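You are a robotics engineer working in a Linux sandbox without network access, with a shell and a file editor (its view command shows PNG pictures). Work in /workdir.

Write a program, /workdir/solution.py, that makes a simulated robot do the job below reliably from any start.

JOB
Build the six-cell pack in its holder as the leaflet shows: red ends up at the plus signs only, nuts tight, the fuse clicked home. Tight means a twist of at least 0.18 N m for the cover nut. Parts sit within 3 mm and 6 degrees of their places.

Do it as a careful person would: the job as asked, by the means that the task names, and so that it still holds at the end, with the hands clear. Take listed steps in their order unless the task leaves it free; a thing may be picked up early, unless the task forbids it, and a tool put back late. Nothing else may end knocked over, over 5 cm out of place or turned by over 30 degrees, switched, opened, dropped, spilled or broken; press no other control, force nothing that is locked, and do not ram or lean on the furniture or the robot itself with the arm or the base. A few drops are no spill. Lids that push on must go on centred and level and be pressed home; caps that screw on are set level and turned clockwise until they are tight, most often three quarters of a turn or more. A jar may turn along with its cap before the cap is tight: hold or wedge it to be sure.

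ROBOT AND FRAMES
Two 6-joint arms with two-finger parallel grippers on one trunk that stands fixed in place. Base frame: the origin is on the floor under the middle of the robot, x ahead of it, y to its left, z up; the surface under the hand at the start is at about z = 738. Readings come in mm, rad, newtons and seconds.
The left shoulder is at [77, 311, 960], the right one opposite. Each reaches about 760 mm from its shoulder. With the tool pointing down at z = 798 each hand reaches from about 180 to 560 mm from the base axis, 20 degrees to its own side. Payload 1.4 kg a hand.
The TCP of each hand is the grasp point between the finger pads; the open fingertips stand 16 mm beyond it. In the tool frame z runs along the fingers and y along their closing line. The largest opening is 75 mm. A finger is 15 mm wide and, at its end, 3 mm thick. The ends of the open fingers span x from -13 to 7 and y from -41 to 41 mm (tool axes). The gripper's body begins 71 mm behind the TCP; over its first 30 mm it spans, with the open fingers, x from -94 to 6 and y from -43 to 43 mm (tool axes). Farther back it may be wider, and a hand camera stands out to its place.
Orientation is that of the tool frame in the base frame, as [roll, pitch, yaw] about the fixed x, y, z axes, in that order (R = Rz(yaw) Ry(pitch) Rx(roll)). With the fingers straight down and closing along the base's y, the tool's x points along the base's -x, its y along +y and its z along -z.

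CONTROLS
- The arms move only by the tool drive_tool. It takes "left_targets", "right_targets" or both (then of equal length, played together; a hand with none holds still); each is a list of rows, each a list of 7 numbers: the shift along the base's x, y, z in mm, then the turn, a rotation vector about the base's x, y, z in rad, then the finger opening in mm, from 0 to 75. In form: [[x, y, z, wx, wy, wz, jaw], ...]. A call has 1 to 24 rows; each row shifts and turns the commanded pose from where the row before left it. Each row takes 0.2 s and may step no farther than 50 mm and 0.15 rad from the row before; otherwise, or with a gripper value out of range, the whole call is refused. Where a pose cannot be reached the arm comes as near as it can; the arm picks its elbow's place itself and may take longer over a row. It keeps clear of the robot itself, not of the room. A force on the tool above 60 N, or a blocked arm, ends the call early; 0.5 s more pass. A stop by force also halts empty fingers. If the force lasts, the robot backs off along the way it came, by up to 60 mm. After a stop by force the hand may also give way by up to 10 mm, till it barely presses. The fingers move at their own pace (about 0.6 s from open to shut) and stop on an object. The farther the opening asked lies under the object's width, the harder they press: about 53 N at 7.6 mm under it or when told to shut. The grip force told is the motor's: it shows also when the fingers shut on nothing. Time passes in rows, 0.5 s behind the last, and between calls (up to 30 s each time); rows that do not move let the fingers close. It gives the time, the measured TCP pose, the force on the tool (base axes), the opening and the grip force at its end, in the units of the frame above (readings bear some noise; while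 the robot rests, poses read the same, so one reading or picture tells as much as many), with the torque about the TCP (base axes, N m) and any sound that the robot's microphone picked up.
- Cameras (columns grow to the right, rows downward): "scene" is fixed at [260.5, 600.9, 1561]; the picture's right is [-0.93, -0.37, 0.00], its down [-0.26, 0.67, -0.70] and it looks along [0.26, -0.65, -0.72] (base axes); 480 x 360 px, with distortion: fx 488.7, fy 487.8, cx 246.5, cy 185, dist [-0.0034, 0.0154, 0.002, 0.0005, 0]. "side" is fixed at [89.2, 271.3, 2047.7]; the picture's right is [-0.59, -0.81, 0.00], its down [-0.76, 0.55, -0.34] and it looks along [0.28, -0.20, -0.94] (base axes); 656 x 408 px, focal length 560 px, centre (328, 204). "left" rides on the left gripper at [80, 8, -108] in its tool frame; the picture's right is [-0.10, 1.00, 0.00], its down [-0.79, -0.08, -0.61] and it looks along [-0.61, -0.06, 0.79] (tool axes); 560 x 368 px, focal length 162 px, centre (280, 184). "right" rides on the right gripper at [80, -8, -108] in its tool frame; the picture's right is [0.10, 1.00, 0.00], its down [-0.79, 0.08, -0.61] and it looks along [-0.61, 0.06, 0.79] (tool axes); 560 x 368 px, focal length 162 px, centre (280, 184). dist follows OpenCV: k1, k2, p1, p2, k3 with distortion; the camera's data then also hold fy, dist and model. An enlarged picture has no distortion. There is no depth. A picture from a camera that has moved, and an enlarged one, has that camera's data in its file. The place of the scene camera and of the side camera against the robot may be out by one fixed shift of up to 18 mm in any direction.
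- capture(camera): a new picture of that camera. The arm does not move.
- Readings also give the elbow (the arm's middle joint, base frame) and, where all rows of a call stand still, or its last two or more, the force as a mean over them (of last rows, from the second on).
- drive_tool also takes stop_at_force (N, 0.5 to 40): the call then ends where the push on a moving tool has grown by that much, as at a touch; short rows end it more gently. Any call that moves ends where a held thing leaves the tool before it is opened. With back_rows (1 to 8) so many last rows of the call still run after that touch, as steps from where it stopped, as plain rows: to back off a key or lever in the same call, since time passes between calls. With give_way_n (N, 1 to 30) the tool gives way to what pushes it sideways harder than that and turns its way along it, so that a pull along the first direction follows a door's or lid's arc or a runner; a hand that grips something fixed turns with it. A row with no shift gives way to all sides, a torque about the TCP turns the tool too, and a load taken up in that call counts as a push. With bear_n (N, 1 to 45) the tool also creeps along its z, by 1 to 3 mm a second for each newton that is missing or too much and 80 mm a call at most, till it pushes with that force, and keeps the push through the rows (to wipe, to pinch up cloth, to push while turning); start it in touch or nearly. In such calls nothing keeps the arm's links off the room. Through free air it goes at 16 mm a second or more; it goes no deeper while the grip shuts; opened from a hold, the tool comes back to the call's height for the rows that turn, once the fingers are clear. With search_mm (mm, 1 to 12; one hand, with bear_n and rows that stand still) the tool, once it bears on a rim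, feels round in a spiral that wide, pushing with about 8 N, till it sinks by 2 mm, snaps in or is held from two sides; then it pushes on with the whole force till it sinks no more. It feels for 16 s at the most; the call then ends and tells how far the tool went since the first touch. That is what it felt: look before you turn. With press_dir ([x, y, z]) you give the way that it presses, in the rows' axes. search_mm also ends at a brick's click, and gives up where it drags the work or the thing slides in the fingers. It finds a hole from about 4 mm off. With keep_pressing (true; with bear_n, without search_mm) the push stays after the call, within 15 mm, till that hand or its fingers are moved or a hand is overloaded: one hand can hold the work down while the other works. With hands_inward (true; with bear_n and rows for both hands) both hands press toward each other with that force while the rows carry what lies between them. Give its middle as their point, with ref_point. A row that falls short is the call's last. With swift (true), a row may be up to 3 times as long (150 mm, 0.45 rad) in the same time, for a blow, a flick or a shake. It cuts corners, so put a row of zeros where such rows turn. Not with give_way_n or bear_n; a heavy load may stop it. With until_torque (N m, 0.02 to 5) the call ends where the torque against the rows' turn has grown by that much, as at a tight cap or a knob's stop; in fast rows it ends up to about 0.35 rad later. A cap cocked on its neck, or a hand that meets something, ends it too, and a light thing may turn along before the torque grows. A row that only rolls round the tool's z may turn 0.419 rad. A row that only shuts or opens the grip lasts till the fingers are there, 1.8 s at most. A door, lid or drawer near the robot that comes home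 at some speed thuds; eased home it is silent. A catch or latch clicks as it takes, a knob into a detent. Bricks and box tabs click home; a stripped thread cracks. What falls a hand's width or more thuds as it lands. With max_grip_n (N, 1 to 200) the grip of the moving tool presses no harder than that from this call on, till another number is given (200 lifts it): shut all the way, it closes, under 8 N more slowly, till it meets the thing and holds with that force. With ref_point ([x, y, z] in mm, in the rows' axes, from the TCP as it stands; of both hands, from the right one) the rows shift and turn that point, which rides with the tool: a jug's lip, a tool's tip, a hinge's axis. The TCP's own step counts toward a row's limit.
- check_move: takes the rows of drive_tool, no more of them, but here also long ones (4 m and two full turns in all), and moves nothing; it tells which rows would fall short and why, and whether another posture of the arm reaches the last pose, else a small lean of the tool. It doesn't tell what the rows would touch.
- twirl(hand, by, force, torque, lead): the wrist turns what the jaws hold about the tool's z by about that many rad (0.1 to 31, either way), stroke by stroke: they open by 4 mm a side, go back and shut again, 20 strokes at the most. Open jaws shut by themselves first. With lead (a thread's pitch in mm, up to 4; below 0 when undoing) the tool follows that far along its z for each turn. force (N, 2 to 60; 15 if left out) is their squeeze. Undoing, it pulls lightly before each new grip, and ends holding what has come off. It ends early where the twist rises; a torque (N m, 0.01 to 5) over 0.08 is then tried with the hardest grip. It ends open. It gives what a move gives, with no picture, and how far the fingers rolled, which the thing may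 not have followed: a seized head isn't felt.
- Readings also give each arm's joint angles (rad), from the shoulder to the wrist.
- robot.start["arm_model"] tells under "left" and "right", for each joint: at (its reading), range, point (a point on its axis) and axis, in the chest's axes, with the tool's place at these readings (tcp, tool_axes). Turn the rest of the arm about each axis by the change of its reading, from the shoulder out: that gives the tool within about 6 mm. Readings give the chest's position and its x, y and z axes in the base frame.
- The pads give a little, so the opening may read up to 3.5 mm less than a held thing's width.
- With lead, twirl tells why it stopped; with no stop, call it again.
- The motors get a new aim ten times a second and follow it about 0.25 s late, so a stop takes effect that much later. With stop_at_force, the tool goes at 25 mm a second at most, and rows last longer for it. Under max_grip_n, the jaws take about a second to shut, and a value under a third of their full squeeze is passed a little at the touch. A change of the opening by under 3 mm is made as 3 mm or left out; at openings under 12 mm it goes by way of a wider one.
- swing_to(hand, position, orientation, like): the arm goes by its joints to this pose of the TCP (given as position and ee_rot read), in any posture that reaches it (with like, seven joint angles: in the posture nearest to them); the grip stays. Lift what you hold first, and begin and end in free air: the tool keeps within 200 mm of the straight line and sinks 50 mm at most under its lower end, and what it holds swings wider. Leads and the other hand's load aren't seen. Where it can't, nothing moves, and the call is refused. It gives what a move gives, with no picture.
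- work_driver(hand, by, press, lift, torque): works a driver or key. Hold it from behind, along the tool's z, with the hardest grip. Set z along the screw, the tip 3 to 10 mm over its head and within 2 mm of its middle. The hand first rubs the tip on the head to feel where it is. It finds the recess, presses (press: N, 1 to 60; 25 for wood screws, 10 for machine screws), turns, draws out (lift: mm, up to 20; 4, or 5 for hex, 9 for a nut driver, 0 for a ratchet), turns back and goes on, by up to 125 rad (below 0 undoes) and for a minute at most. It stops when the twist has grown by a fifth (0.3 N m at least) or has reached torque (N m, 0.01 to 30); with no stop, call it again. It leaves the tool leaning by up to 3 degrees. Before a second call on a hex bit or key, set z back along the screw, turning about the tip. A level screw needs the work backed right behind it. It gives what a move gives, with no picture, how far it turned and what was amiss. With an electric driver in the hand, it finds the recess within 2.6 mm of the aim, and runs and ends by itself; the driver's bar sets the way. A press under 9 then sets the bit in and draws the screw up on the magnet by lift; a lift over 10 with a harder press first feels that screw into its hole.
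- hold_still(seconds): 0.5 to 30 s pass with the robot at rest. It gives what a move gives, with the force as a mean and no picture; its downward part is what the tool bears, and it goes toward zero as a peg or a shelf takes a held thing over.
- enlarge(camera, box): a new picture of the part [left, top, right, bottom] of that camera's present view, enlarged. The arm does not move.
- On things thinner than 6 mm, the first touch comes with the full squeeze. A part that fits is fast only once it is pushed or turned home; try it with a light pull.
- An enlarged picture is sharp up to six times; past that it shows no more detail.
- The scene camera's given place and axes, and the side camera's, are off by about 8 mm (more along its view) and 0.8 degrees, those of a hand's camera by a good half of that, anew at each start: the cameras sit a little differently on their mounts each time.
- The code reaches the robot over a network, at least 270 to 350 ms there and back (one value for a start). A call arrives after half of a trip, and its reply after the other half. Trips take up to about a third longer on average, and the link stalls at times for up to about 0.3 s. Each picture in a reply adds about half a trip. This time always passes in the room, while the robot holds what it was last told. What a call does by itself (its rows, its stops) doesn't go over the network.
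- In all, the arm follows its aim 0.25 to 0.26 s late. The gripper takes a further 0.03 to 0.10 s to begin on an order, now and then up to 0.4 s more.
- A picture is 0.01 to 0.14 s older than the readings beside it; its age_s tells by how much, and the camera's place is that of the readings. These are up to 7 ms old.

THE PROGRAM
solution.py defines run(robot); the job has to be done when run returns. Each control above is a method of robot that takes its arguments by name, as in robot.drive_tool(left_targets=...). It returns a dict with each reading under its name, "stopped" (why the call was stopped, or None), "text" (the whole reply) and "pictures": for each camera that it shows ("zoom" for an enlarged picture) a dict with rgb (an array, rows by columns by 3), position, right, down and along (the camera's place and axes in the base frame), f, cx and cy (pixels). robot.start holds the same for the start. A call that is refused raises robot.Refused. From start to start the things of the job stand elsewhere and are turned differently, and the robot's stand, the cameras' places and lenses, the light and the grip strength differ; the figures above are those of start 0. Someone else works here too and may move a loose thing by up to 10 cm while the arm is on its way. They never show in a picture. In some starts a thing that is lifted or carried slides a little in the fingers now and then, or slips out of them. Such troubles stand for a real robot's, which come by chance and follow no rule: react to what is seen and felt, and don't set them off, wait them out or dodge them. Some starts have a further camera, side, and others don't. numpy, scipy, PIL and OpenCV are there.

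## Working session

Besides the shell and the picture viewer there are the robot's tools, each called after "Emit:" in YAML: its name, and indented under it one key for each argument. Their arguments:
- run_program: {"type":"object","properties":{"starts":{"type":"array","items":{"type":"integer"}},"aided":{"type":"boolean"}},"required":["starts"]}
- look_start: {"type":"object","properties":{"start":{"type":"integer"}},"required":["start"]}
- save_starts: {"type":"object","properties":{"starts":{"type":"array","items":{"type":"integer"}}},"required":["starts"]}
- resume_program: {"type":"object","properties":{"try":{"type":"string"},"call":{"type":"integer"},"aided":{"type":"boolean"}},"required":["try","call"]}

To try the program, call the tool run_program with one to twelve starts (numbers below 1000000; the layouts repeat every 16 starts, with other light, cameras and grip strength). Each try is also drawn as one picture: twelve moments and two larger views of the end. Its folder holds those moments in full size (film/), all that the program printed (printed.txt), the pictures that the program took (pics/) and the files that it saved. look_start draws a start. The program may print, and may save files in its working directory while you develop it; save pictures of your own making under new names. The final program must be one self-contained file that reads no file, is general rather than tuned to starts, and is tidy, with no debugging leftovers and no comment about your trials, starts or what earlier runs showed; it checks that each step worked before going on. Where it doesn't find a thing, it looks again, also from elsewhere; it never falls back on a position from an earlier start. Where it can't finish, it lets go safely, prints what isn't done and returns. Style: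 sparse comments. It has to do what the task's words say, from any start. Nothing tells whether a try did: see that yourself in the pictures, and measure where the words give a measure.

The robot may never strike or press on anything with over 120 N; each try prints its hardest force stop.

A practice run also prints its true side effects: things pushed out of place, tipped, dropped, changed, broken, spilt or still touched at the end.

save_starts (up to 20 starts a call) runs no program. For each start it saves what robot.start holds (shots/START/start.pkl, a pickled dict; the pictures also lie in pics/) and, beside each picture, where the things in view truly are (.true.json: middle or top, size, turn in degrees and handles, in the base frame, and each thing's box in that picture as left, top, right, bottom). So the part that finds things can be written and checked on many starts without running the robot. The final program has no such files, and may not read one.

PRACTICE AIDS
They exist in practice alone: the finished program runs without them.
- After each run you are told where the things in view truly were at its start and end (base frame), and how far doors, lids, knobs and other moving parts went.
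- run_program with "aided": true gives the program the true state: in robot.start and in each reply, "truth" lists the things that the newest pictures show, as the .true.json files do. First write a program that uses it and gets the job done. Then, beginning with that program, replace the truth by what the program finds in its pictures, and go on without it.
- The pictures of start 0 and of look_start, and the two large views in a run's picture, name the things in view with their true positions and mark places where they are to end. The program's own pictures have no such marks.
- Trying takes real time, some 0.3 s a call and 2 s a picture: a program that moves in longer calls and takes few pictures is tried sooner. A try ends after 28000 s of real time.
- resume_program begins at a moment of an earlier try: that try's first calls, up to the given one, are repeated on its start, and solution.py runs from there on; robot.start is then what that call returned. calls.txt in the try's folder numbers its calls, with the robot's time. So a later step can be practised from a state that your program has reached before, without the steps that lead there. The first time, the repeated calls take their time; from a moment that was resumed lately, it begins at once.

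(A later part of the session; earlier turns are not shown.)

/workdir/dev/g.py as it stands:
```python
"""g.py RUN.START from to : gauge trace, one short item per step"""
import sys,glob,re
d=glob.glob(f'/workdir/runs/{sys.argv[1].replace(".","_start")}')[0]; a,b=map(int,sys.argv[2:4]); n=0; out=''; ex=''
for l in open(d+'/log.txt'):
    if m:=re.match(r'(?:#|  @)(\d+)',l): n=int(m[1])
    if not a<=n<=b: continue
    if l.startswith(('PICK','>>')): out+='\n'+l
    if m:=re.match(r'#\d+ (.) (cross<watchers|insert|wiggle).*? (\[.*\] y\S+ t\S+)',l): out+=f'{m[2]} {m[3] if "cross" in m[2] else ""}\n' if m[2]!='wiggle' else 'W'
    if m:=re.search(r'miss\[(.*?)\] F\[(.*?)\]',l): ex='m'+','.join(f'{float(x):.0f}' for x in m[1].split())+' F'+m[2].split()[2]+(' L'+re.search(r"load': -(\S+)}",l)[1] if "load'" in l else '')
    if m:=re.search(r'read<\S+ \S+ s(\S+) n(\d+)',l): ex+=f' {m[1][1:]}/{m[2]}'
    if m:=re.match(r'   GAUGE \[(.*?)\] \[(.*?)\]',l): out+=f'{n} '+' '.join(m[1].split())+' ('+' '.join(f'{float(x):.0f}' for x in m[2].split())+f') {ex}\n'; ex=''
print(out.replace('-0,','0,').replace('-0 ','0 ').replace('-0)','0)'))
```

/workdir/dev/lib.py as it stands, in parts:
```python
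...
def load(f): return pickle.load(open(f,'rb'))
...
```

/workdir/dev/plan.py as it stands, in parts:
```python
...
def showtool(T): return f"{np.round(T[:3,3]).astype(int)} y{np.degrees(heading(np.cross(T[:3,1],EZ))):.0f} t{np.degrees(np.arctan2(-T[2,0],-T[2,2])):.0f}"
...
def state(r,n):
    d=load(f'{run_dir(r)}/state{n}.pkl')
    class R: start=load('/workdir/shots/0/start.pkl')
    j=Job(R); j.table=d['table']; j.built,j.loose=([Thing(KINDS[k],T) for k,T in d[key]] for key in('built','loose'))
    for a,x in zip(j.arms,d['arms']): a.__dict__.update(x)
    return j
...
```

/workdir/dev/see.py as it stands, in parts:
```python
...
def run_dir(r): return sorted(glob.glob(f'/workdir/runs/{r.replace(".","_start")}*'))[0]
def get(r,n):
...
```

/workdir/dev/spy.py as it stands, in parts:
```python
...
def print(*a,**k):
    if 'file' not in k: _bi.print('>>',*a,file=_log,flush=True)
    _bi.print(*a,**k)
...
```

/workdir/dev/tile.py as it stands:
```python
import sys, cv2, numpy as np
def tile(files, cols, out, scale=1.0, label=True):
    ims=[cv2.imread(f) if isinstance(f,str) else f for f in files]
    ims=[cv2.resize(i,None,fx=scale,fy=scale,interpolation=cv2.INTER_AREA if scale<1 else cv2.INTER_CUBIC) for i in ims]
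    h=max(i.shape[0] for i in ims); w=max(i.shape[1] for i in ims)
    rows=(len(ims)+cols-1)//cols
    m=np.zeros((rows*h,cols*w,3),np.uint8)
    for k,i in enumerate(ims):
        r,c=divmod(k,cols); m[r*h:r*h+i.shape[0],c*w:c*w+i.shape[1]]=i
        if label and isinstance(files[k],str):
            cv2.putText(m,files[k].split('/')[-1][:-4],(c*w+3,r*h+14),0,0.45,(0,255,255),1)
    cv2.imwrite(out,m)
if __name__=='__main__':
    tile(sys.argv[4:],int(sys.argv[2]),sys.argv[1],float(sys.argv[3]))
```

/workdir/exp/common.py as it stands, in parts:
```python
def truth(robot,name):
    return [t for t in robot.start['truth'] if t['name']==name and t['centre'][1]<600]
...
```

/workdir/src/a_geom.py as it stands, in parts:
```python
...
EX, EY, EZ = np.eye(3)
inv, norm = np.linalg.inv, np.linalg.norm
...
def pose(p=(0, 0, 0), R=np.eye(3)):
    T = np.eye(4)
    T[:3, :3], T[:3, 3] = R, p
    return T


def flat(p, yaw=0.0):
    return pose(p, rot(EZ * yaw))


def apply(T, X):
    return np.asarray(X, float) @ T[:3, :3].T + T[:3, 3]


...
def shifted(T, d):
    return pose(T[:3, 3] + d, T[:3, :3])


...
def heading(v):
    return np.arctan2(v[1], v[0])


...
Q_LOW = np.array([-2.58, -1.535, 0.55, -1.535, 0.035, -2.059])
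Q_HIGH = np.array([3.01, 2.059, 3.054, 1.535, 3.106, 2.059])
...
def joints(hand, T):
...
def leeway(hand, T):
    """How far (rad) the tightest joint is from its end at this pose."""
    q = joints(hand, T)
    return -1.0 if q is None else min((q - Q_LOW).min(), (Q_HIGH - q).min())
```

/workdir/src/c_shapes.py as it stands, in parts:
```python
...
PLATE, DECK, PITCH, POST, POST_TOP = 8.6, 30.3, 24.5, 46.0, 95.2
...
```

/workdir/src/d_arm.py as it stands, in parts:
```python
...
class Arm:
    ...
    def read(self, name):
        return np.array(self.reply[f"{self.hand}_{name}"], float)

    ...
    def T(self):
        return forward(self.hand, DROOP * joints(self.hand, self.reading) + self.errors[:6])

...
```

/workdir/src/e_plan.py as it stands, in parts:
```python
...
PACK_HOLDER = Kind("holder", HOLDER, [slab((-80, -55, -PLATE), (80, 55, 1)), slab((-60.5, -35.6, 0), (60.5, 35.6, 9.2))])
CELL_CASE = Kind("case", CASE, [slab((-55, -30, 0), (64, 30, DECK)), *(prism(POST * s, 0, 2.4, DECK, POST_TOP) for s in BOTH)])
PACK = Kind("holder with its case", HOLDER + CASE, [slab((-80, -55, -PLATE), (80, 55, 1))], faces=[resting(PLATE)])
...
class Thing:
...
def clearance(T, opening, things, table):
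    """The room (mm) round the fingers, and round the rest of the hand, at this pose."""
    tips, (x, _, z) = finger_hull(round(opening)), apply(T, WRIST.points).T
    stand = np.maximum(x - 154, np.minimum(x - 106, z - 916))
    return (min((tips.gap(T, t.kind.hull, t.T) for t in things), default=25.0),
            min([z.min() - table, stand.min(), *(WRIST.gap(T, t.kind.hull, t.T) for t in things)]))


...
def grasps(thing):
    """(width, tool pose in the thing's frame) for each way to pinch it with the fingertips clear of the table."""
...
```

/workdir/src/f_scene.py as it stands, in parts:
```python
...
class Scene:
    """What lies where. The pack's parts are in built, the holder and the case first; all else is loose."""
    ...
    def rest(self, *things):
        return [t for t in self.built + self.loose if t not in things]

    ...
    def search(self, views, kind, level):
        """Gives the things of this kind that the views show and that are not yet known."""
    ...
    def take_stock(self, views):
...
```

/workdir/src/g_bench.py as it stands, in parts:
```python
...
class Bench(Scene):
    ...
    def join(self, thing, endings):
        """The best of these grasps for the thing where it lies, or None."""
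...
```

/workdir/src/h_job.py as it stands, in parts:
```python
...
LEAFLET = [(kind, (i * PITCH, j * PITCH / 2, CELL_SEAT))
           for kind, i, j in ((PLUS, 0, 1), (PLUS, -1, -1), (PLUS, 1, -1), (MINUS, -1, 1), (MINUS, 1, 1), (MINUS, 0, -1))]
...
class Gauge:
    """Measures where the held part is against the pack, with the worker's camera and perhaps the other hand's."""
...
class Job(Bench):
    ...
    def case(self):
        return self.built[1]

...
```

```bash
cd /workdir/dev && cat > why.py <<'EOF'
from plan import *
def marks(j,thing,arm,w,T):
    free=leeway(arm.hand,T)
    if free<-0.5: return None
    q=joints(arm.hand,T); tips,rest=clearance(T,w+7,j.rest(thing),j.table)
    return f"free{free:.2f}/{leeway(arm.hand,shifted(T,50*EZ)):.2f} j{np.minimum(q-Q_LOW,Q_HIGH-q).argmin()} el{q[2]:.2f} tips{tips:.0f} rest{rest:.0f}"
if __name__=='__main__':
    j=state(sys.argv[1],int(sys.argv[2])); kind,(x,y,z)=LEAFLET[int(sys.argv[3])]
    print('case',j.case.T[:3,3].round(),np.degrees(heading(j.case.T[:3,0])).round())
    for t in j.loose:
        if t.kind is kind:
            print(t.T[:3,3].round(),np.degrees(heading(t.T[:3,0])).round())
            T0=t.T if len(sys.argv)<5 else j.case.T@pose((x,y,z))
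            for arm in j.arms:
                for w,G in grasps(t):
                    if leeway(arm.hand,T0@G)>-0.15: print(arm.hand,w,showtool(T0@G),marks(j,t,arm,w,T0@G))
EOF
python why.py 030.1 7 7; python why.py 030.8 6 6 goal;  python why.py 030.10 6 6; python - <<'EOF'
import json,glob
for s in range(16):
    seen={}
    for f in glob.glob(f'/workdir/shots/{s}/pics/*.true.json'):
        d=json.load(open(f))
        for t in (d if isinstance(d,list) else d.get('things',[])):
            seen.setdefault((t['name'],tuple(round(c) for c in t['centre'])),t)
    print(s,' | '.join(f"{k[0].split()[-1]} {k[1][0]},{k[1][1]} y{t['yaw']:.0f}" for k,t in sorted(seen.items()) if k[0] in('cell case','pack cover','contact board') or k[1][0]>600))
EOF
```

```text
case [555.  63. 758.] -84.0
[657.  23. 749.] 104.0
left 58 [654  31 793] y-76 t65 free0.09/0.06 j2 el0.64 tips5 rest-6
left 58 [654  31 793] y-76 t70 free0.24/0.24 j2 el0.79 tips4 rest-17
left 32.7 [649  21 815] y14 t50 free-0.12/-1.00 j2 el0.43 tips10 rest3
left 32.7 [649  21 815] y14 t55 free0.20/0.09 j2 el0.75 tips4 rest3
left 32.7 [649  21 814] y14 t60 free0.37/0.31 j2 el0.92 tips2 rest-2
left 32.7 [648  21 813] y14 t65 free0.50/0.46 j2 el1.05 tips-1 rest-7
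left 32.7 [648  21 813] y14 t70 free0.59/0.58 j2 el1.14 tips-0 rest-11
left 10.5 [654  31 813] y-76 t65 free0.09/0.01 j2 el0.64 tips18 rest-2
left 10.5 [654  31 813] y-76 t70 free0.25/0.22 j2 el0.80 tips18 rest-4
right 32.7 [649  21 815] y14 t50 free0.17/0.03 j2 el0.72 tips10 rest3
right 32.7 [649  21 815] y14 t55 free0.39/0.32 j2 el0.94 tips4 rest3
right 32.7 [649  21 814] y14 t60 free0.55/0.51 j2 el1.10 tips2 rest-2
right 32.7 [648  21 813] y14 t65 free0.66/0.64 j2 el1.21 tips-1 rest-7
right 32.7 [648  21 813] y14 t70 free0.75/0.75 j2 el1.30 tips-0 rest-11
case [590. -15. 755.] -88.0
[422. -27. 746.] 87.0
left 49.0 [590  -7 844] y-88 t55 free-0.10/-1.00 j2 el0.45 tips4 rest20
left 49.0 [590  -7 843] y-88 t60 free0.14/-0.07 j2 el0.69 tips4 rest15
left 49.0 [590  -6 842] y-88 t65 free0.29/0.18 j2 el0.84 tips5 rest16
left 49.0 [590  -6 841] y-88 t70 free0.41/0.34 j2 el0.96 tips4 rest17
right 49.0 [590 -23 843] y92 t60 free-0.02/-1.00 j2 el0.53 tips4 rest15
right 49.0 [590 -23 842] y92 t65 free0.15/-0.03 j2 el0.70 tips5 rest16
right 49.0 [590 -23 841] y92 t70 free0.27/0.17 j2 el0.82 tips5 rest17
case [522.  73. 757.] -91.0
[ 676. -169.  748.] -114.0
right 49.0 [ 673 -176  763] y66 t55 free0.01/-0.05 j2 el0.56 tips25 rest-12
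right 49.0 [ 673 -177  762] y66 t60 free0.18/0.17 j2 el0.73 tips25 rest-25
right 49.0 [ 673 -177  761] y66 t65 free0.30/0.31 j2 el0.85 tips25 rest-37
right 49.0 [ 673 -177  760] y66 t70 free0.39/0.42 j2 el0.94 tips25 rest-48
0 case 530,-80 y-97 | board 298,-80 y0 | cover 569,-236 y86 | cell 637,9 y-22
1 case 561,51 y-85 | board 457,-188 y116 | cover 660,14 y104 | cell 602,307 y-171 | cell 683,177 y89
2 case 506,21 y-96 | board 383,-232 y105 | cover 623,-262 y-98
3 case 529,59 y-92 | board 315,-6 y-129 | cover 457,-262 y76 | cell 632,264 y-180 | cell 632,341 y-129
4 case 507,75 y-85 | board 346,-27 y73 | cover 630,134 y37
5 
6 
7 case 505,-126 y-90 | board 334,-79 y-65 | cover 388,-240 y118 | cell 610,171 y109
8 board 421,-33 y87 | nut 628,-126 y27 | cover 469,-314 y-115 | cell 633,209 y-179 | cell 669,210 y-179
9 case 548,-140 y-95 | board 358,-176 y173 | cover 663,-62 y131 | cell 613,70 y178 | cell 649,68 y178
10 board 669,-171 y-114 | cover 656,15 y102 | cell 609,188 y-144 | cell 613,283 y178
11 case 509,-101 y-93 | board 362,-155 y-56 | cover 618,-136 y-96 | cell 624,108 y180 | cell 632,-38 y175
12 
13 case 515,78 y-85 | board 469,-233 y30 | nut 610,-145 y-160 | cover 631,66 y117
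14 case 569,34 y-86 | board 355,135 y-143 | cover 670,145 y-68 | cell 609,261 y-175 | cell 645,264 y-175
15 board 363,-25 y36 | nut 613,-232 y-35 | cover 489,-319 y85 | cell 622,186 y-178
```

```bash
cd /workdir/dev
cat det.py; ls ../runs | grep -E "^02[67]" | tr '\n' ' '; cat lib.py | head -30
```

```text
from see import *
src=open('/workdir/dev/spy.py').read(); exec(src[src.index('def show('):src.index('class _Robot')])
class A: width=75.0
V='-v' in sys.argv
_t=Scene.proof
def proof(self,views,t):
    s=_t(self,views,t); t.sure=s; LOG.append((s,t))
    if V and s>0.1: print('      ',t.kind.name,round(s,2),show(t.T))
    return s
Scene.proof=proof; ims=[]
for r in [x for x in sys.argv[1:] if x[0]!='-']:
    t0=time.time(); sc=Scene(); H=None; LOG=[]; vs=[]
    for n in (11,20):
        v=get(r,n); v.arm=A
        p=next(Scene().search([v],PACK,0.6),None)
        if p is None: print(r,n,'NO PACK'); continue
        if H is None: H=flat(p.T[:3,3],heading(p.T[:3,0])); sc.built=[Thing(PACK_HOLDER,H),Thing(CELL_CASE,H)]; sc.table=H[2,3]-PLATE
        D=H@inv(p.T); v.T=D@v.T; v.tool=D@v.tool; vs.append(v)
    t1=time.time(); sc.take_stock(vs)
    print(r,'%.0fs'%(time.time()-t0),'%.0f'%(t1-t0),'lack',{k.name:sc.lacking(k) for k in STOCK if sc.lacking(k)},' '.join(f"{t.kind.name[::4]}{100*t.sure:.0f}" for t in sc.loose),'| rej',[(t.kind.name[:6],round(float(s),2)) for s,t in LOG if t not in sc.loose and s>0.4 and t.kind is not PACK and all(norm(t.middle-u.middle)>25 for u in sc.loose)])
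    for t in sc.loose:
        if abs(t.T[2,2])<0.99 and (t.kind is not PLUG_FUSE or abs(t.T[2,1])<0.99): print('    ',t.kind.name,show(shifted(t.T,-EZ*sc.table)))
    im=overlay(v,[(t.kind.shape,t.T) for t in sc.loose],1)[::-1,::-1]; ims.append(im[100:650,250:1150])
while len(ims)%2: ims.append(0*ims[0])
cv2.imwrite('/workdir/out/a.png',np.vstack([np.hstack(ims[i:i+2]) for i in range(0,len(ims),2)]))
026_start0 026_start1 026_start10 026_start12 026_start2 026_start3 026_start4 026_start5 026_start6 026_start7 026_start8 026_start9 027_start0 027_start7 import glob, pickle, json, sys, os, time
os.environ['OMP_NUM_THREADS']=os.environ['OPENBLAS_NUM_THREADS']='1'
for _f in sorted(glob.glob('/workdir/src/[a-y]_*.py')):
    exec(compile(open(_f).read(), _f, 'exec'))
np.set_printoptions(precision=2, suppress=True, linewidth=200)
from tile import tile
def load(f): return pickle.load(open(f,'rb'))
def campose(p):
    U,_,V=np.linalg.svd(np.c_[p['right'],p['down'],p['along']]); return pose(p['position'],U@V)
def overlay(view, items, k=2, others=(), img=None):
    im=cv2.resize(view.rgb[:,:,::-1],None,fx=k,fy=k,interpolation=cv2.INTER_CUBIC) if img is None else img
    for shape,T in items:
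        o=Outline(view,shape,T,others)
        if not len(o.uv): continue
        off,w=o.candidates(view,2.5); good=((abs(off)<1)&(w>0.3)).any(1)
        for uv,g in zip(o.uv,good):
            cv2.circle(im,tuple(int(round(16*((c+0.5)*k-0.5))) for c in uv),16,(0,255,0) if g else (255,0,255),-1,cv2.LINE_AA,4)
    return im
def bundle(make, dims, items, fixed=(), rounds=3, cov=None, wprior=0.05):
    """items: list of [view, T, others]; adjusts dims jointly with the poses"""
    names=[n for n in dims if n not in fixed]
    for it in range(rounds):
        shape=make(**dims); H=np.eye(len(names))*wprior; g=np.zeros(len(names)); shapes={}
        for n in names:
            for e in (0.002,-0.002):
                s=make(**{**dims,n:dims[n]+e})
                if len(next(shape_edges(s,np.array([100.,50,100]))))==len(next(shape_edges(shape,np.array([100.,50,100])))): shapes[n]=(s,e); break
        sc=[]
        for item in items:
            view,T,others=item[:3]; c=item[3] if len(item)>3 else spread(20,10)
```

```bash
cd /workdir/dev && ls ../runs/0{28,29}*/state0.pkl; cat > mklay.py <<'EOF'
from plan import *
class A: width=75.0
out={}
for s in range(16):
    f=sorted(glob.glob(f'/workdir/runs/*_start{s}/state0.pkl'))
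    if f: d=load(f[-1]); out[s]=dict(table=d['table'],built=d['built'],loose=d['loose'])
    elif glob.glob(f'/workdir/runs/026_start{s}'):
        sc=Scene(); H=None; vs=[]
        for n in (11,20):
            v=get(f'026.{s}',n); v.arm=A
            p=next(Scene().search([v],PACK,0.6),None)
            if H is None: H=flat(p.T[:3,3],heading(p.T[:3,0])); sc.built=[Thing(PACK_HOLDER,H),Thing(CELL_CASE,H)]; sc.table=H[2,3]-PLATE
            D=H@inv(p.T); v.T=D@v.T; v.tool=D@v.tool; vs.append(v)
        sc.take_stock(vs); out[s]=dict(table=sc.table,built=[(t.kind.name,t.T) for t in sc.built],loose=[(t.kind.name,t.T) for t in sc.loose])
    if s in out:
        d=out[s]; print(s,len(d['loose']),' | '.join(f"{k[:7]} {T[0,3]:.0f},{T[1,3]:.0f} y{np.degrees(heading(T[:3,0])):.0f}" for k,T in d['built'][1:]+d['loose'] if k in('case','cover','contact board') or T[0,3]>640))
pickle.dump(out,open('/workdir/dev/layouts.pkl','wb'))
EOF
python mklay.py
```

```text
../runs/028_start0/state0.pkl
../runs/028_start2/state0.pkl
../runs/028_start3/state0.pkl
0 13 case 529,-71 y-96 | contact 296,-74 y0 | cover 570,-232 y86
1 13 case 555,63 y-84 | contact 457,-184 y117 | red-up  680,187 y-0 | cover 657,23 y104
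2 13 case 503,24 y-96 | contact 383,-240 y105 | cover 623,-267 y82
3 13 case 533,71 y-91 | contact 321,-2 y-128 | cover 466,-255 y77
4 13 case 499,99 y-82 | cover 620,156 y39 | contact 343,-14 y75
5 13 case 511,7 y-91 | contact 274,-177 y22 | cover 631,-102 y1
6 13 case 525,91 y-87 | contact 376,41 y-179 | cover 644,-150 y-11
7 13 case 501,-130 y-92 | contact 330,-79 y-67 | cover 382,-247 y116
8 13 case 591,-15 y-89 | red-dow 671,216 y1 | contact 422,-32 y87 | cover 470,-308 y65
9 13 case 537,-151 y-97 | red-dow 645,52 y-4 | contact 344,-182 y172 | cover 654,-81 y129
10 13 case 522,73 y-92 | contact 676,-169 y-114 | cover 663,17 y102
11 13 case 510,-96 y-93 | cover 621,-135 y84 | contact 363,-154 y-56
12 13 case 521,-30 y-93 | red-dow 668,201 y176 | contact 390,-78 y-29 | cover 516,-297 y124
13 13 case 514,79 y-85 | contact 468,-236 y29 | cover 631,63 y116
14 13 case 558,52 y-84 | contact 341,140 y-141 | cover 657,161 y114ls: cannot access '../runs/029*/state0.pkl': No such file or directory
```

```bash
cd /workdir/dev && python lg.py 030.9 | tail -9;  python lg.py 030.13 | tail -8; python lg.py 030.3 | tail -9
```

```text
 r2.0
   1935 >> fuse: the fuse is not in its place
 via- via-
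   1944 >> fuse: no hand can take the fuse as it lies
 via- via-
   1963 >> fuse: no hand can take the fuse as it lies
   1963 >> Stopping: the fuse could not be fitted.
   1977 >> Not done: fuse
 calls 1977 real 4520.74 cpu 207.92
   735 >> fuse: the fingers missed the fuse
 via l1.5 l2.0
   1031 >> fuse: the fuse does not go in
 l2.0
   1136 >> fuse: the fuse is not in its place
   1136 >> Stopping: the fuse could not be fitted.
   1139 >> Not done: fuse
 calls 1139 real 2337.14 cpu 144.42
 l2.0
   2115 >> fuse: the fuse does not go in
 l2.0
   2387 >> fuse: the fuse does not go in
 l1.7
   2635 >> fuse: the fuse does not go in
   2635 >> Stopping: the fuse could not be fitted.
   2646 >> Not done: fuse
 calls 2646 real 6202.11 cpu 252.73
```

```bash
cd /workdir/dev && python g.py 030.13 1100 1136 | sed 's/ \.[0-9]*\/[0-9]*//g'; python lg.py 030.13 1131 1136; ls ../runs/030_start13/v | grep png | tail -8 | tr '\n' ' '; python see.py 030.13 3 0.8 1129 1130 1136
```

```text
1101 -0.1 -0.3 106.7 (1 -1 0) 
1104 0.1 -0.1 106.2 (0 0 0) m-2,1,-2 F0 L3.6
1107 0.2 -0.2 105.8 (0 0 0) m-2,0,-3 F5 L3.6
1110 0.1 0.1 105.8 (0 0 0) m-2,0,2 F4 L1.2
1113 0.1 0.2 105.8 (1 0 0) m-3,-1,2 F3 L2.4
1116 0.3 0.3 105.1 (1 0 0) m-3,-1,2 F6 L3.6
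1119 0.2 1.3 104.8 (0 -1 0) m-2,-1,6 F2 L1.2
1122 0.1 1.4 104.7 (0 -1 0) m-1,-2,7 F4 L2.4
1125 0.1 0.9 105. (0 0 0) m-1,-2,6 F4 L3.6
W1128 0.3 0.4 105. (0 0 0) m-2,-3,6 F6 L3.6
W1131 0.3 0.3 104.9 (0 1 0) m-2,-3,6 F6 L3.6
insert 

>> fuse: the fuse is not in its place

>> Stopping: the fuse could not be fitted.

== 030_start13
 GAUGE [0.3 0.3 104.9] [0.1 0.6 -0.5]
#1132 l insert n1 [502.6 79.8 849.9] y7 t78 miss[-1.2 -2.1 6.8] F[-5 1 4] w28.1/59 
#1133 l let_go grip 38 F[1 -1 0] w38.0/0
#1134 l let_go n4 [502.6 79.8 894.9] y7 t78 miss[-1.7 0.6 -4.4] F[2 -1 -3] w38.0/0 
 @1136 rise FUSE s0.33 n30 [512.4 80.1 838.1] [-0.4 0.2 95.2] moved[0 -0 0.2]
>> fuse: the fuse is not in its place
>> Stopping: the fuse could not be fitted.
1124.png 1125.png 1127.png 1128.png 1130.png 1131.png 1135.png 1136.png Traceback (most recent call last):
  File "/workdir/dev/see.py", line 20, in <module>
    plain=n.endswith('p'); v=get(r,int(n.rstrip('p'))); im=cv2.resize(v.rgb[:,:,::-1],None,fx=k,fy=k,interpolation=cv2.INTER_CUBIC)
                             ~~~^^^^^^^^^^^^^^^^^^^^^^
  File "/workdir/dev/see.py", line 5, in get
    d=load(f'{run_dir(r)}/v/{n:04d}.pkl'); d['rgb']=cv2.imread(f'{run_dir(r)}/v/{n:04d}.png')[:,:,::-1].copy()
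  File "/workdir/dev/lib.py", line 7, in load
    def load(f): return pickle.load(open(f,'rb'))
                                    ~~~~^^^^^^^^
FileNotFoundError: [Errno 2] No such file or directory: '/workdir/runs/030_start13/v/1129.pkl'
```

View /workdir/out/a.png

```text
The path /workdir/out/a.png does not exist. Please provide a valid path.
```

```bash
cd /workdir/dev && python see.py 030.13 3 0.8 1130 1131 1136
```

```text
(no output)
```

View /workdir/out/a.png

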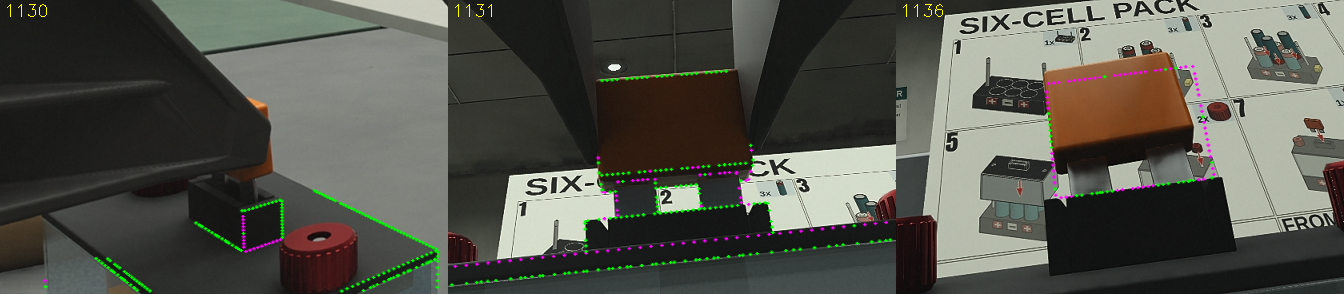

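```bash
cd /workdir/dev && python - <<'EOF'
import pickle
with open('/workdir/runs/030_start2/truth.pkl','rb') as o:
    k=0
    while True:
        try: n,ts=pickle.load(o)
        except EOFError: break
        if 400<=n<=412: print(n,[(t['name'],t['centre'],t['yaw'],t['tilt']) for t in ts if 'cell' not in t['name'] or 'case' in t['name']])
print(ts[0])
EOF
python lg.py 030.2; python lg.py 030.11; python lg.py 030.3 | head -8
```

```text
400 [('contact board', [507.0, 24.0, 820.0], -96.0, 0), ('pack cover', [506.0, 25.0, 806.0], -96.0, 0), ('cover nut', [501.0, -23.0, 853.0], -30.0, 1), ('cover nut', [467.0, -119.0, 739.0], -180.0, 0), ('plug-in fuse', [259.0, 89.0, 738.0], 13.0, 90), ('cell case', [506.0, 20.0, 790.0], -96.0, 0), ('fuse block', [440.0, 158.0, 742.0], -96.0, 0), ('leaflet', [751.0, 62.0, 866.0], -108.0, 0)]
401 [('contact board', [507.0, 24.0, 820.0], -96.0, 0), ('pack cover', [506.0, 25.0, 806.0], -96.0, 0), ('cover nut', [501.0, -23.0, 853.0], -30.0, 1), ('cover nut', [467.0, -119.0, 739.0], -180.0, 0), ('plug-in fuse', [259.0, 89.0, 738.0], 13.0, 90), ('cell case', [506.0, 20.0, 790.0], -96.0, 0), ('fuse block', [440.0, 158.0, 742.0], -96.0, 0), ('leaflet', [751.0, 62.0, 866.0], -108.0, 0)]
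402 [('contact board', [507.0, 24.0, 820.0], -96.0, 0), ('pack cover', [506.0, 25.0, 806.0], -96.0, 0), ('cover nut', [499.0, -25.0, 846.0], -30.0, 1), ('cover nut', [467.0, -119.0, 739.0], -180.0, 0), ('plug-in fuse', [259.0, 89.0, 738.0], 13.0, 90), ('cell case', [506.0, 20.0, 790.0], -96.0, 0), ('fuse block', [440.0, 158.0, 742.0], -96.0, 0), ('leaflet', [751.0, 62.0, 866.0], -108.0, 0)]
403 [('contact board', [507.0, 24.0, 820.0], -96.0, 0), ('pack cover', [506.0, 25.0, 806.0], -96.0, 0), ('cover nut', [499.0, -25.0, 846.0], -30.0, 1), ('cover nut', [467.0, -119.0, 739.0], -180.0, 0), ('plug-in fuse', [259.0, 89.0, 738.0], 13.0, 90), ('cell case', [506.0, 20.0, 790.0], -96.0, 0), ('fuse block', [440.0, 158.0, 742.0], -96.0, 0), ('leaflet', [751.0, 62.0, 866.0], -108.0, 0)]
404 [('contact board', [507.0, 24.0, 820.0], -96.0, 0), ('pack cover', [506.0, 25.0, 806.0], -96.0, 0), ('cover nut', [499.0, -25.0, 846.0], -30.0, 1), ('cover nut', [467.0, -119.0, 739.0], -180.0, 0), ('plug-in fuse', [259.0, 89.0, 738.0], 13.0, 90), ('cell case', [506.0, 20.0, 790.0], -96.0, 0), ('fuse block', [440.0, 158.0, 742.0], -96.0, 0), ('leaflet', [751.0, 62.0, 866.0], -108.0, 0)]
405 [('contact board', [507.0, 24.0, 820.0], -96.0, 0), ('pack cover', [506.0, 25.0, 806.0], -96.0, 0), ('cover nut', [500.0, -23.0, 846.0], -30.0, 1), ('cover nut', [467.0, -119.0, 739.0], -180.0, 0), ('plug-in fuse', [259.0, 89.0, 738.0], 13.0, 90), ('cell case', [506.0, 20.0, 790.0], -96.0, 0), ('fuse block', [440.0, 158.0, 742.0], -96.0, 0), ('leaflet', [751.0, 62.0, 866.0], -108.0, 0)]
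406 [('contact board', [507.0, 24.0, 820.0], -96.0, 0), ('pack cover', [506.0, 25.0, 806.0], -96.0, 0), ('cover nut', [500.0, -23.0, 845.0], -30.0, 1), ('cover nut', [467.0, -119.0, 739.0], -180.0, 0), ('plug-in fuse', [259.0, 89.0, 738.0], 13.0, 90), ('cell case', [506.0, 20.0, 790.0], -96.0, 0), ('fuse block', [440.0, 158.0, 742.0], -96.0, 0), ('leaflet', [751.0, 62.0, 866.0], -108.0, 0)]
407 [('contact board', [507.0, 24.0, 820.0], -96.0, 0), ('pack cover', [506.0, 25.0, 806.0], -96.0, 0), ('cover nut', [499.0, -23.0, 844.0], -30.0, 1), ('cover nut', [467.0, -119.0, 739.0], -180.0, 0), ('plug-in fuse', [259.0, 89.0, 738.0], 13.0, 90), ('cell case', [506.0, 20.0, 790.0], -96.0, 0), ('fuse block', [440.0, 158.0, 742.0], -96.0, 0), ('leaflet', [751.0, 62.0, 866.0], -108.0, 0)]
408 [('contact board', [507.0, 24.0, 820.0], -96.0, 0), ('pack cover', [506.0, 25.0, 806.0], -96.0, 0), ('cover nut', [499.0, -22.0, 844.0], -30.0, 1), ('cover nut', [467.0, -119.0, 739.0], -180.0, 0), ('plug-in fuse', [259.0, 89.0, 738.0], 13.0, 90), ('cell case', [506.0, 20.0, 790.0], -96.0, 0), ('fuse block', [440.0, 158.0, 742.0], -96.0, 0), ('leaflet', [751.0, 62.0, 866.0], -108.0, 0)]
409 [('contact board', [507.0, 24.0, 820.0], -96.0, 0), ('pack cover', [506.0, 25.0, 806.0], -96.0, 0), ('cover nut', [499.0, -22.0, 844.0], -30.0, 1), ('cover nut', [467.0, -119.0, 739.0], -180.0, 0), ('plug-in fuse', [259.0, 89.0, 738.0], 13.0, 90), ('cell case', [506.0, 20.0, 790.0], -96.0, 0), ('fuse block', [440.0, 158.0, 742.0], -96.0, 0), ('leaflet', [751.0, 62.0, 866.0], -108.0, 0)]
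410 [('contact board', [507.0, 24.0, 820.0], -96.0, 0), ('pack cover', [506.0, 25.0, 806.0], -96.0, 0), ('cover nut', [499.0, -22.0, 844.0], -30.0, 1), ('cover nut', [467.0, -119.0, 739.0], -180.0, 0), ('plug-in fuse', [259.0, 89.0, 738.0], 13.0, 90), ('cell case', [506.0, 20.0, 790.0], -96.0, 0), ('fuse block', [440.0, 158.0, 742.0], -96.0, 0), ('leaflet', [751.0, 62.0, 866.0], -108.0, 0)]
411 [('contact board', [507.0, 24.0, 820.0], -96.0, 0), ('pack cover', [506.0, 25.0, 806.0], -96.0, 0), ('cover nut', [500.0, -21.0, 842.0], -30.0, 0), ('cover nut', [467.0, -119.0, 739.0], -180.0, 0), ('plug-in fuse', [259.0, 89.0, 738.0], 13.0, 90), ('cell case', [505.0, 20.0, 790.0], -96.0, 0), ('fuse block', [440.0, 158.0, 742.0], -96.0, 0), ('leaflet', [751.0, 62.0, 866.0], -108.0, 0)]
412 [('contact board', [507.0, 24.0, 820.0], -96.0, 0), ('pack cover', [506.0, 25.0, 806.0], -96.0, 0), ('cover nut', [500.0, -21.0, 841.0], -30.0, 0), ('cover nut', [467.0, -119.0, 739.0], -180.0, 0), ('plug-in fuse', [259.0, 89.0, 738.0], 13.0, 90), ('cell case', [505.0, 20.0, 790.0], -96.0, 0), ('fuse block', [440.0, 158.0, 742.0], -96.0, 0), ('leaflet', [751.0, 62.0, 866.0], -108.0, 0)]
{'name': 'round cell', 'centre': [491.0, 2.0, 781.0], 'size': [21.0, 21.0, 70.0], 'yaw': -18.0, 'tilt': 0, 'foot_top_z': [746.0, 816.0]}
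== 030_start2
 |0@42 l2.1 |1@75 r2.0 |2@109 via- l0.5 |3@141 l1.2 |4@175 l1.2 |5@209 l1.2 |6@240 r1.5 |7@293 via r1.9 r1.9 |8@378 r1.8 |9@515 r1.7
   745 >> nut: the nut does not go in
 r1.7 |10@1101 l2.0
   NOTE 1178 heard: snap
   1185 >> The pack is built.
 calls 1185 real 2555.91 cpu 131.59
== 030_start11
 |0@43 r2.1 |1@70 l1.7 |2@102 l1.6 |3@131 l1.3 |4@164 l1.3 |5@191 l1.3 |6@228 r1.5 |7@268 via r0.9 r2.0 |8@350 r1.7 |9@488 r1.6
   704 >> nut: the nut does not go in
 r1.6 |10@916 via l2.0 r2.0
   NOTE 1013 heard: snap
   1019 >> The pack is built.
 calls 1019 real 2266.43 cpu 119.29
== 030_start3
 |0@42 l2.1 |1@76 l1.9 |2@106 l2.0 |3@136 l1.3 |4@188 l1.2 |5@219 l1.2 |6@254 l1.5 |7@292 r1.3 |8@342 l1.7 |9@488 l1.7
   716 >> nut: the nut does not go in
 l1.7 |10@900 via l0.9 l2.0
   1211 >> fuse: the fuse does not go in
 l2.0
   1507 >> fuse: the fuse does not go in
 l2.0
```

```bash
cd /workdir/dev && cat > replay.py <<'EOF'
"""replay.py [-v] [-nN] RUN.START:step ... : runs Gauge on stored pictures, against the truth"""
from plan import *
def truths(r):
    out={}
    with open(run_dir(r)+'/truth.pkl','rb') as o:
        while True:
            try: n,ts=pickle.load(o); out[n]=ts
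            except EOFError: return out
TN={'nut':'cover nut','cover':'pack cover','fuse':'plug-in fuse','contact board':'contact board'}
class Eye:
    def __init__(s,r): s.r=r; s.q=[]
    def look(s,*a): v=get(s.r,s.q.pop(0)); v.arm=s; s.width=v.d['width']; return v
    def check_grip(s): pass
def metas(r,step):
    d=run_dir(r); a=load(f'{d}/state{step}.pkl')['call']; b=load(f'{d}/state{step+1}.pkl')['call'] if os.path.exists(f'{d}/state{step+1}.pkl') else 9999
    return [(n,load(f)) for f in sorted(glob.glob(d+'/v/*.pkl')) if a<(n:=int(f[-8:-4]))<=b]
LOG=[]
_l=locate
def locate(view,shape,*a,**k):
    f=_l(view,shape,*a,**k); LOG.append((next((k for k,x in globals().items() if x is shape),'?'),f,view)); return f
def replay(r,step,V=False,most=99):
    j=state(r,step); kind,(x,y,z)=LEAFLET[step]; M=metas(r,step); tr=truths(r); rows=[]; i=0
    while i<len(M) and len(rows)<most:
        n,m=M[i]; i+=1
        if not m['who'].startswith('sight_held<insert'): continue
        v=get(r,n); f=v.fits[-1] if v.fits[-1]['score']>v.fits[0]['score']+.08 else v.fits[0]
        arm,w=Eye(r),Eye(r); arm.hold=inv(v.tool)@f['T']; arm.width=m['width']
        if not rows:
            first=next(get(r,k).fits[0]['T'] for k,mm in M if mm['who'].startswith('sight<'))
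            part=min((t for t in j.loose if t.kind is kind),key=lambda t:norm((t.T-first)[:3,3]))
        arm.held=part
        while i<len(M) and M[i][1]['who'].startswith('views'): (arm if M[i][1]['hand']==m['hand'] else w).q.append(M[i][0]); i+=1
        seat=max((pose((x,y,z))@S for S in kind.turns),key=lambda T:(j.case.T@T)[:3,0]@f['T'][:3,0]); g=None
        while arm.q and len(rows)<most:
            k=arm.q[0]; arm.T=dict(M)[k]['tool']; LOG.clear()
            try: g=g.read() or g if g else Gauge(j,seat,arm,*([w] if w.q else []))
            except Setback as e: print(k,e); break
            t=min((t for t in tr[k] if t['name']==TN.get(kind.name,'round cell')),key=lambda t:norm(t['centre']-part.middle),default=None)
            if t: rows.append((k,apply(g.pose,kind.hull.middle)-(x,y,0),np.array(t['centre'])@j.case.T[:3,:3],' '.join(f'{a[:3]}{f.score:.1f}/{f.count}' for a,f,_ in LOG if f.count)))
    last=max(n for n,m in M if m['who'].startswith('views'))
    end=min((t for t in tr[last] if t['name']==TN.get(kind.name,'round cell')),key=lambda t:norm(t['centre']-part.middle))['centre']@j.case.T[:3,:3]
    E=np.array([(p-(t-end))[:2] for _,p,t,_ in rows]); Z=np.array([(p-t)[2] for _,p,t,_ in rows])
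    if V:
        for (k,p,t,s),e in zip(rows,E): print(k,p.round(1),'err',e.round(1),s)
    print(r,step,kind.name,'n',len(E),'mean',E.mean(0).round(1),'sd',E.std(0).round(1),Z.std().round(1),'max',abs(E).max(0).round(1),flush=True)
    return E
if __name__=='__main__':
    most=next((int(a[2:]) for a in sys.argv if a.startswith('-n')),99)
    E=np.vstack([replay(a.split(':')[0],int(s),'-v' in sys.argv,most) for a in sys.argv[1:] if a[0]!='-' for s in a.split(':')[1].split(',')])
    print('rms',np.sqrt((E**2).mean(0)).round(2))
EOF
time python replay.py -n14 030.2:8,9 030.3:8,9 030.11:8,9 030.9:8,9 030.13:8,9; python replay.py -v -n8 030.2:9
```

```text
030.2 8 nut n 6 mean [-1.3  1.2] sd [0.2 0.2] 0.3 max [1.6 1.5]
030.2 9 nut n 14 mean [-3.1 -0.3] sd [1.3 0.4] 0.4 max [4.7 1. ]
030.3 8 nut n 4 mean [2.5 1.2] sd [0.4 0.4] 0.3 max [3.1 1.6]
030.3 9 nut n 14 mean [ 1.8 -0.1] sd [0.5 0.3] 0.3 max [2.8 0.6]
030.11 8 nut n 5 mean [-1.3  2.3] sd [0.3 0.3] 0.3 max [1.7 2.8]
030.11 9 nut n 14 mean [-3.8  1.6] sd [1.  0.3] 0.2 max [5.8 2.2]
030.9 8 nut n 7 mean [-0.5  0.7] sd [0.7 0.8] 0.5 max [1.6 1.9]
030.9 9 nut n 14 mean [-3.   1.4] sd [0.6 0.3] 0.3 max [4.  1.8]
030.13 8 nut n 7 mean [0.4 0.1] sd [0.4 0.2] 0.3 max [0.8 0.5]
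030.13 9 nut n 11 mean [-1.8  1.8] sd [0.5 0.5] 0.2 max [3.2 2.6]
rms [2.59 1.29]
530 [ -2.4   0.6 115.8] err [-3.2 -0.6] 
534 [ -2.   -2.3 103.5] err [-2.8 -0.4] 
537 [ -1.9  -1.3 101.2] err [-2.2  0.7] 
540 [ -1.1   0.2 101.2] err [-2.   0.2] 
543 [ -0.6   0.3 101.1] err [-2.3  0.2] 
546 [ -0.8   0.4 101. ] err [-2.2  0.4] 
549 [ -0.7   0.5 101.1] err [-2.4  0.3] 
552 [  2.5  -1.2 101.2] err [-2.7  0.3] 
030.2 9 nut n 8 mean [-2.5  0.1] sd [0.4 0.4] 0.2 max [3.2 0.7]
rms [2.5  0.42]
real	0m37.081s
user	0m35.921s
sys	0m0.787s
```

```bash
cd /workdir/dev && sed -i 's/^def replay(r,step/import lib; lib.locate=locate\ndef replay(r,step/' replay.py && python replay.py -v -n4 030.2:9 030.11:9 030.3:8 | cut -c1-170; python lg.py 030.2 526 540 -v | cut -c1-120 | grep -v " n0 "; python see.py 030.2 3 0.9 528 529 539 530 531 540
```

```text
530 [ -2.4   0.6 115.8] err [-3.3 -0.6] HOL0.9/462 CAS0.7/203 COV0.9/467 HOL0.9/19 CAS0.6/69 COV0.9/393 NUT1.0/9 NUT1.0/9 HOL1.0/121 CAS0.6/10 COV1.0/268 CAS0.6/11 COV0.8
534 [ -2.   -2.3 103.5] err [-2.8 -0.4] HOL0.7/39 CAS0.7/90 COV0.9/351 NUT0.7/15 NUT0.9/18 CAS0.8/8 COV1.0/87 NUT0.9/57
537 [ -1.9  -1.3 101.2] err [-2.2  0.7] HOL0.7/38 CAS0.7/91 COV0.9/348 NUT0.8/17 NUT0.8/19 COV0.9/81 NUT0.9/51
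540 [ -1.1   0.2 101.2] err [-2.   0.1] HOL0.7/31 CAS0.7/98 COV0.9/344 NUT0.8/17 NUT0.8/20 COV0.9/84 NUT1.0/55
030.2 9 nut n 4 mean [-2.6 -0.1] sd [0.5 0.5] 0.3 max [3.3 0.7]
507 [ -1.7   2.5 115.6] err [-1.3  1.3] HOL0.7/382 CAS0.6/149 COV0.6/281 CAS0.8/71 COV0.8/335 NUT0.7/10 NUT0.7/13 HOL0.8/199 CAS0.7/164 COV0.9/426 CAS0.5/10 COV0.9/75 NUT
511 [ -2.   -1.3 104.3] err [-1.3  1.7] CAS0.7/99 COV0.8/289 NUT0.6/18 NUT0.7/17 COV0.6/61 NUT0.9/47
514 [ -1.7  -1.6 102.7] err [-3.5  1.4] HOL1.0/19 CAS0.7/99 COV0.8/279 NUT0.7/17 NUT0.7/20 COV0.6/58 NUT0.9/47
517 [ -0.2   1.2 101.2] err [-3.2  2.1] HOL1.0/17 CAS0.7/101 COV0.8/285 NUT0.5/13 NUT0.6/14 COV0.6/57 NUT0.9/47
030.11 9 nut n 4 mean [-2.3  1.6] sd [1.1 0.3] 0.3 max [3.5 2.1]
359 [  1.9   0.9 115.4] err [1.9 0.9] HOL0.8/457 CAS0.6/231 COV0.9/417 CAS0.7/30 COV0.9/381 NUT0.8/25 NUT0.7/24 HOL0.8/134 CAS0.6/106 COV0.7/311 CAS0.7/13 COV0.8/58 NUT0.
363 [ -0.6   3.5 104.6] err [2.4 1.5] CAS0.6/25 COV0.9/356 NUT0.8/22 NUT1.0/25 CAS0.8/13 COV0.8/78 NUT0.8/48
366 [  1.6   1.7 100.8] err [2.7 0.7] CAS0.8/14 COV0.9/324 NUT0.8/17 NUT1.0/21 COV0.7/72 NUT0.8/47
369 [ 3.1  1.6 95.6] err [3.1 1.6] CAS0.7/11 COV0.9/305 NUT0.8/20 NUT0.9/20 COV0.8/80 NUT0.8/44
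030.3 8 nut n 4 mean [2.5 1.2] sd [0.4 0.4] 0.3 max [3.1 1.6]
rms [2.59 1.22]
== 030_start2
#526 l cross<watchers n24 [393.2 164.2 937.1] y-80 t45 miss[1.9 0.9 2.6] F[0 1 0] M[0.03 0.01 0.01] w75.0/0 
 @527 sight_held<insert NUT s0.93 n53 [507 72.5 856.7] [0.3 0.4 159.2] moved[-0.2 -0.4 0.1] 0.0s
 @527 sight_held<insert NUT s0.93 n54 [506.8 72.3 856.8] [0.4 0.2 159.2] moved[-2.2 -5.5 -0.1] 0.1s
 @528 anchor<read HOLDER s0.85 n462 [501.2 21.9 746.8] [0.2 0 -96.3] moved[-1.3 -1.7 0.2] 0.1s
 @528 anchor<read CASE s0.72 n203 [500.6 21.8 746.7] [0.2 -0 -95.9] moved[-0 -0 -0] 0.0s
 @528 anchor<read COVER s0.90 n473 [500.9 21.6 777.3] [-0.2 -0.1 83.9] moved[-0.4 0 -0.4] 0.1s
 @529 anchor<read HOLDER s0.90 n19 [501.4 21.7 746.3] [0.3 0.1 -96.3] moved[0.1 -0.1 -0] 0.1s
 @529 anchor<read CASE s0.64 n68 [500.7 21.8 746.4] [0.2 0.1 -95.9] moved[-0 0.1 0] 0.1s
 @529 anchor<read COVER s0.92 n395 [500.8 21.7 777.2] [-0.2 -0.2 83.9] moved[-0.1 -0 -0.1] 0.1s
 @529 read<__init__ NUT s0.95 n20 [506 65.1 857.2] [2 2.5 158.7] moved[-1 -1.4 0] 0.0s
 @529 read<__init__ NUT s0.95 n20 [505.9 65.2 857.3] [2 2.6 158.7] moved[-1.1 -1.3 0.1] 0.0s
 @530 anchor<read HOLDER s0.95 n121 [502.2 28.1 743.9] [-0 0 -96.1] moved[-0.4 4.6 -2.6] 0.1s
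 @530 anchor<read CASE s0.59 n10 [501.6 28 743.6] [-0.3 0.2 -95.8] moved[0.1 -0.2 -0.3] 0.0s
 @530 anchor<read COVER s0.95 n269 [501.4 24.6 777.8] [0 -0.1 83.9] moved[-0.3 -3.6 2.9] 0.0s
 @531 anchor<read CASE s0.50 n10 [501.2 24.7 746.9] [-0 0.1 -95.9] moved[-0.1 -0.1 -0] 0.0s
 @531 anchor<read COVER s0.84 n57 [501.4 24.5 777.8] [0 -0.1 84] moved[-0.1 -0 -0] 0.1s
 @531 read<__init__ NUT s0.95 n54 [506.9 72.5 856.7] [0.3 0.1 159.2] moved[-0.1 0 0] 0.1s
 GAUGE [-2.2 0.6 109.8] [0 -0.5 0] hold [8.1 -0.1 16.3] [-139.4 0.1 90.3]
#532 r feed<insert n3 [505.8 62.4 865.7] y69 t41 miss[-1.6 2.2 -3.3] F[3 2 0] M[-0.04 0.07 0] w16.0/50 
 @533 anchor<read HOLDER s0.67 n39 [501.5 21.7 746.4] [0.2 0.2 -96.4] moved[0.1 -0.1 0.1] 0.0s
 @533 anchor<read CASE s0.67 n90 [500.7 21.4 746.4] [0.2 0.2 -96] moved[-0.2 -0.3 0.1] 0.0s
 @533 anchor<read COVER s0.93 n347 [500.8 21.7 777.3] [-0.2 -0.2 83.9] moved[0.2 0.6 -0.1] 0.1s
 @533 read<feed NUT s0.71 n15 [501.9 67.7 845.5] [-0.1 -0.2 159.4] moved[-1.4 -1.8 1.8] 0.0s
 @533 read<feed NUT s0.76 n16 [502 67.6 845.9] [1.4 2.1 159.4] moved[-1.3 -1.9 2.2] 0.1s
 @534 anchor<read CASE s0.67 n8 [502.2 24.3 747] [-0 0.1 -96] moved[1.1 -0.2 0.2] 0.0s
 @534 anchor<read COVER s0.97 n87 [502.5 23.7 777.6] [0 -0.2 84] moved[1.1 -0.9 -0.2] 0.0s
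 @534 read<feed NUT s0.95 n57 [504.9 71.3 844.3] [0.2 -0.4 159.4] moved[-0 -0.2 0] 0.0s
 GAUGE [-2 -2.3 97.5] [-0.4 -0.3 0.3] hold [8.2 -0.2 16.1] [-139.3 0 90.2]
#535 r feed<insert n1 [507.7 60 863.8] y69 t41 miss[-2.5 3.8 -3.9] F[-3 -1 1] M[-0.01 0.03 0.01] w16.0/50 
 @536 anchor<read HOLDER s0.69 n38 [501.5 21.8 746.4] [0.2 0.2 -96.4] moved[0 -0 0] 0.0s
 @536 anchor<read CASE s0.67 n88 [500.6 21.4 746.4] [0.2 0.2 -96] moved[-0 -0.2 0] 0.0s
 @536 anchor<read COVER s0.93 n346 [500.8 21.7 777.3] [-0.2 -0.2 83.9] moved[-0 0.3 -0.1] 0.1s
 @536 read<feed NUT s0.76 n16 [503 67.1 843.1] [-0.4 0.2 159.3] moved[-1.2 -1.6 1.6] 0.0s
 @536 read<feed NUT s0.74 n17 [502.9 67.4 843.7] [1.2 2.9 159.4] moved[-1.3 -1.3 2.2] 0.1s
 @537 anchor<read COVER s0.90 n81 [503.1 23.2 777.7] [0.1 -0.2 83.9] moved[0.7 -0.5 0.1] 0.0s
 @537 read<feed NUT s0.89 n51 [506.5 70.5 842.1] [0 0.2 159.5] moved[0.1 -0.1 -0] 0.0s
 GAUGE [-1.9 -1.2 95.2] [0.2 -0.3 0.3] hold [8.3 -0.3 16.1] [-139.2 -0.2 90.1]
#538 r feed<insert n1 [508.8 57.9 863.2] y69 t41 miss[-2 4.1 -3.3] F[0 1 0] M[0.01 0 -0.01] w16.0/50 
 @539 anchor<read HOLDER s0.67 n31 [501.5 21.9 746.4] [0.2 0.2 -96.3] moved[0 -0 0] 0.0s
 @539 anchor<read CASE s0.70 n97 [500.7 21.3 746.4] [0.2 0.2 -96] moved[-0 -0.2 0] 0.1s
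 @539 anchor<read COVER s0.92 n344 [500.8 21.8 777.3] [-0.2 -0.2 83.8] moved[0 0.3 -0.1] 0.1s
 @539 read<feed NUT s0.76 n16 [504.4 65.9 843.2] [-0.6 0.3 159.3] moved[-1.3 -1.5 1.4] 0.0s
 @539 read<feed NUT s0.87 n20 [504.5 65.8 843.5] [1 1.9 159.3] moved[-1.3 -1.6 1.7] 0.1s
 @540 anchor<read COVER s0.93 n84 [503 23 777.6] [0 -0.2 84] moved[-0 -0.3 -0.1] 0.0s
 @540 read<feed NUT s0.96 n55 [507.9 69.2 842] [-0.7 -0.4 159.5] moved[-0 0.2 0] 0.0s
 GAUGE [-1.1 0.2 95.2] [-0.1 0.6 0.4] hold [8.1 -0.2 16.2] [-139.4 0.1 90.3]
```

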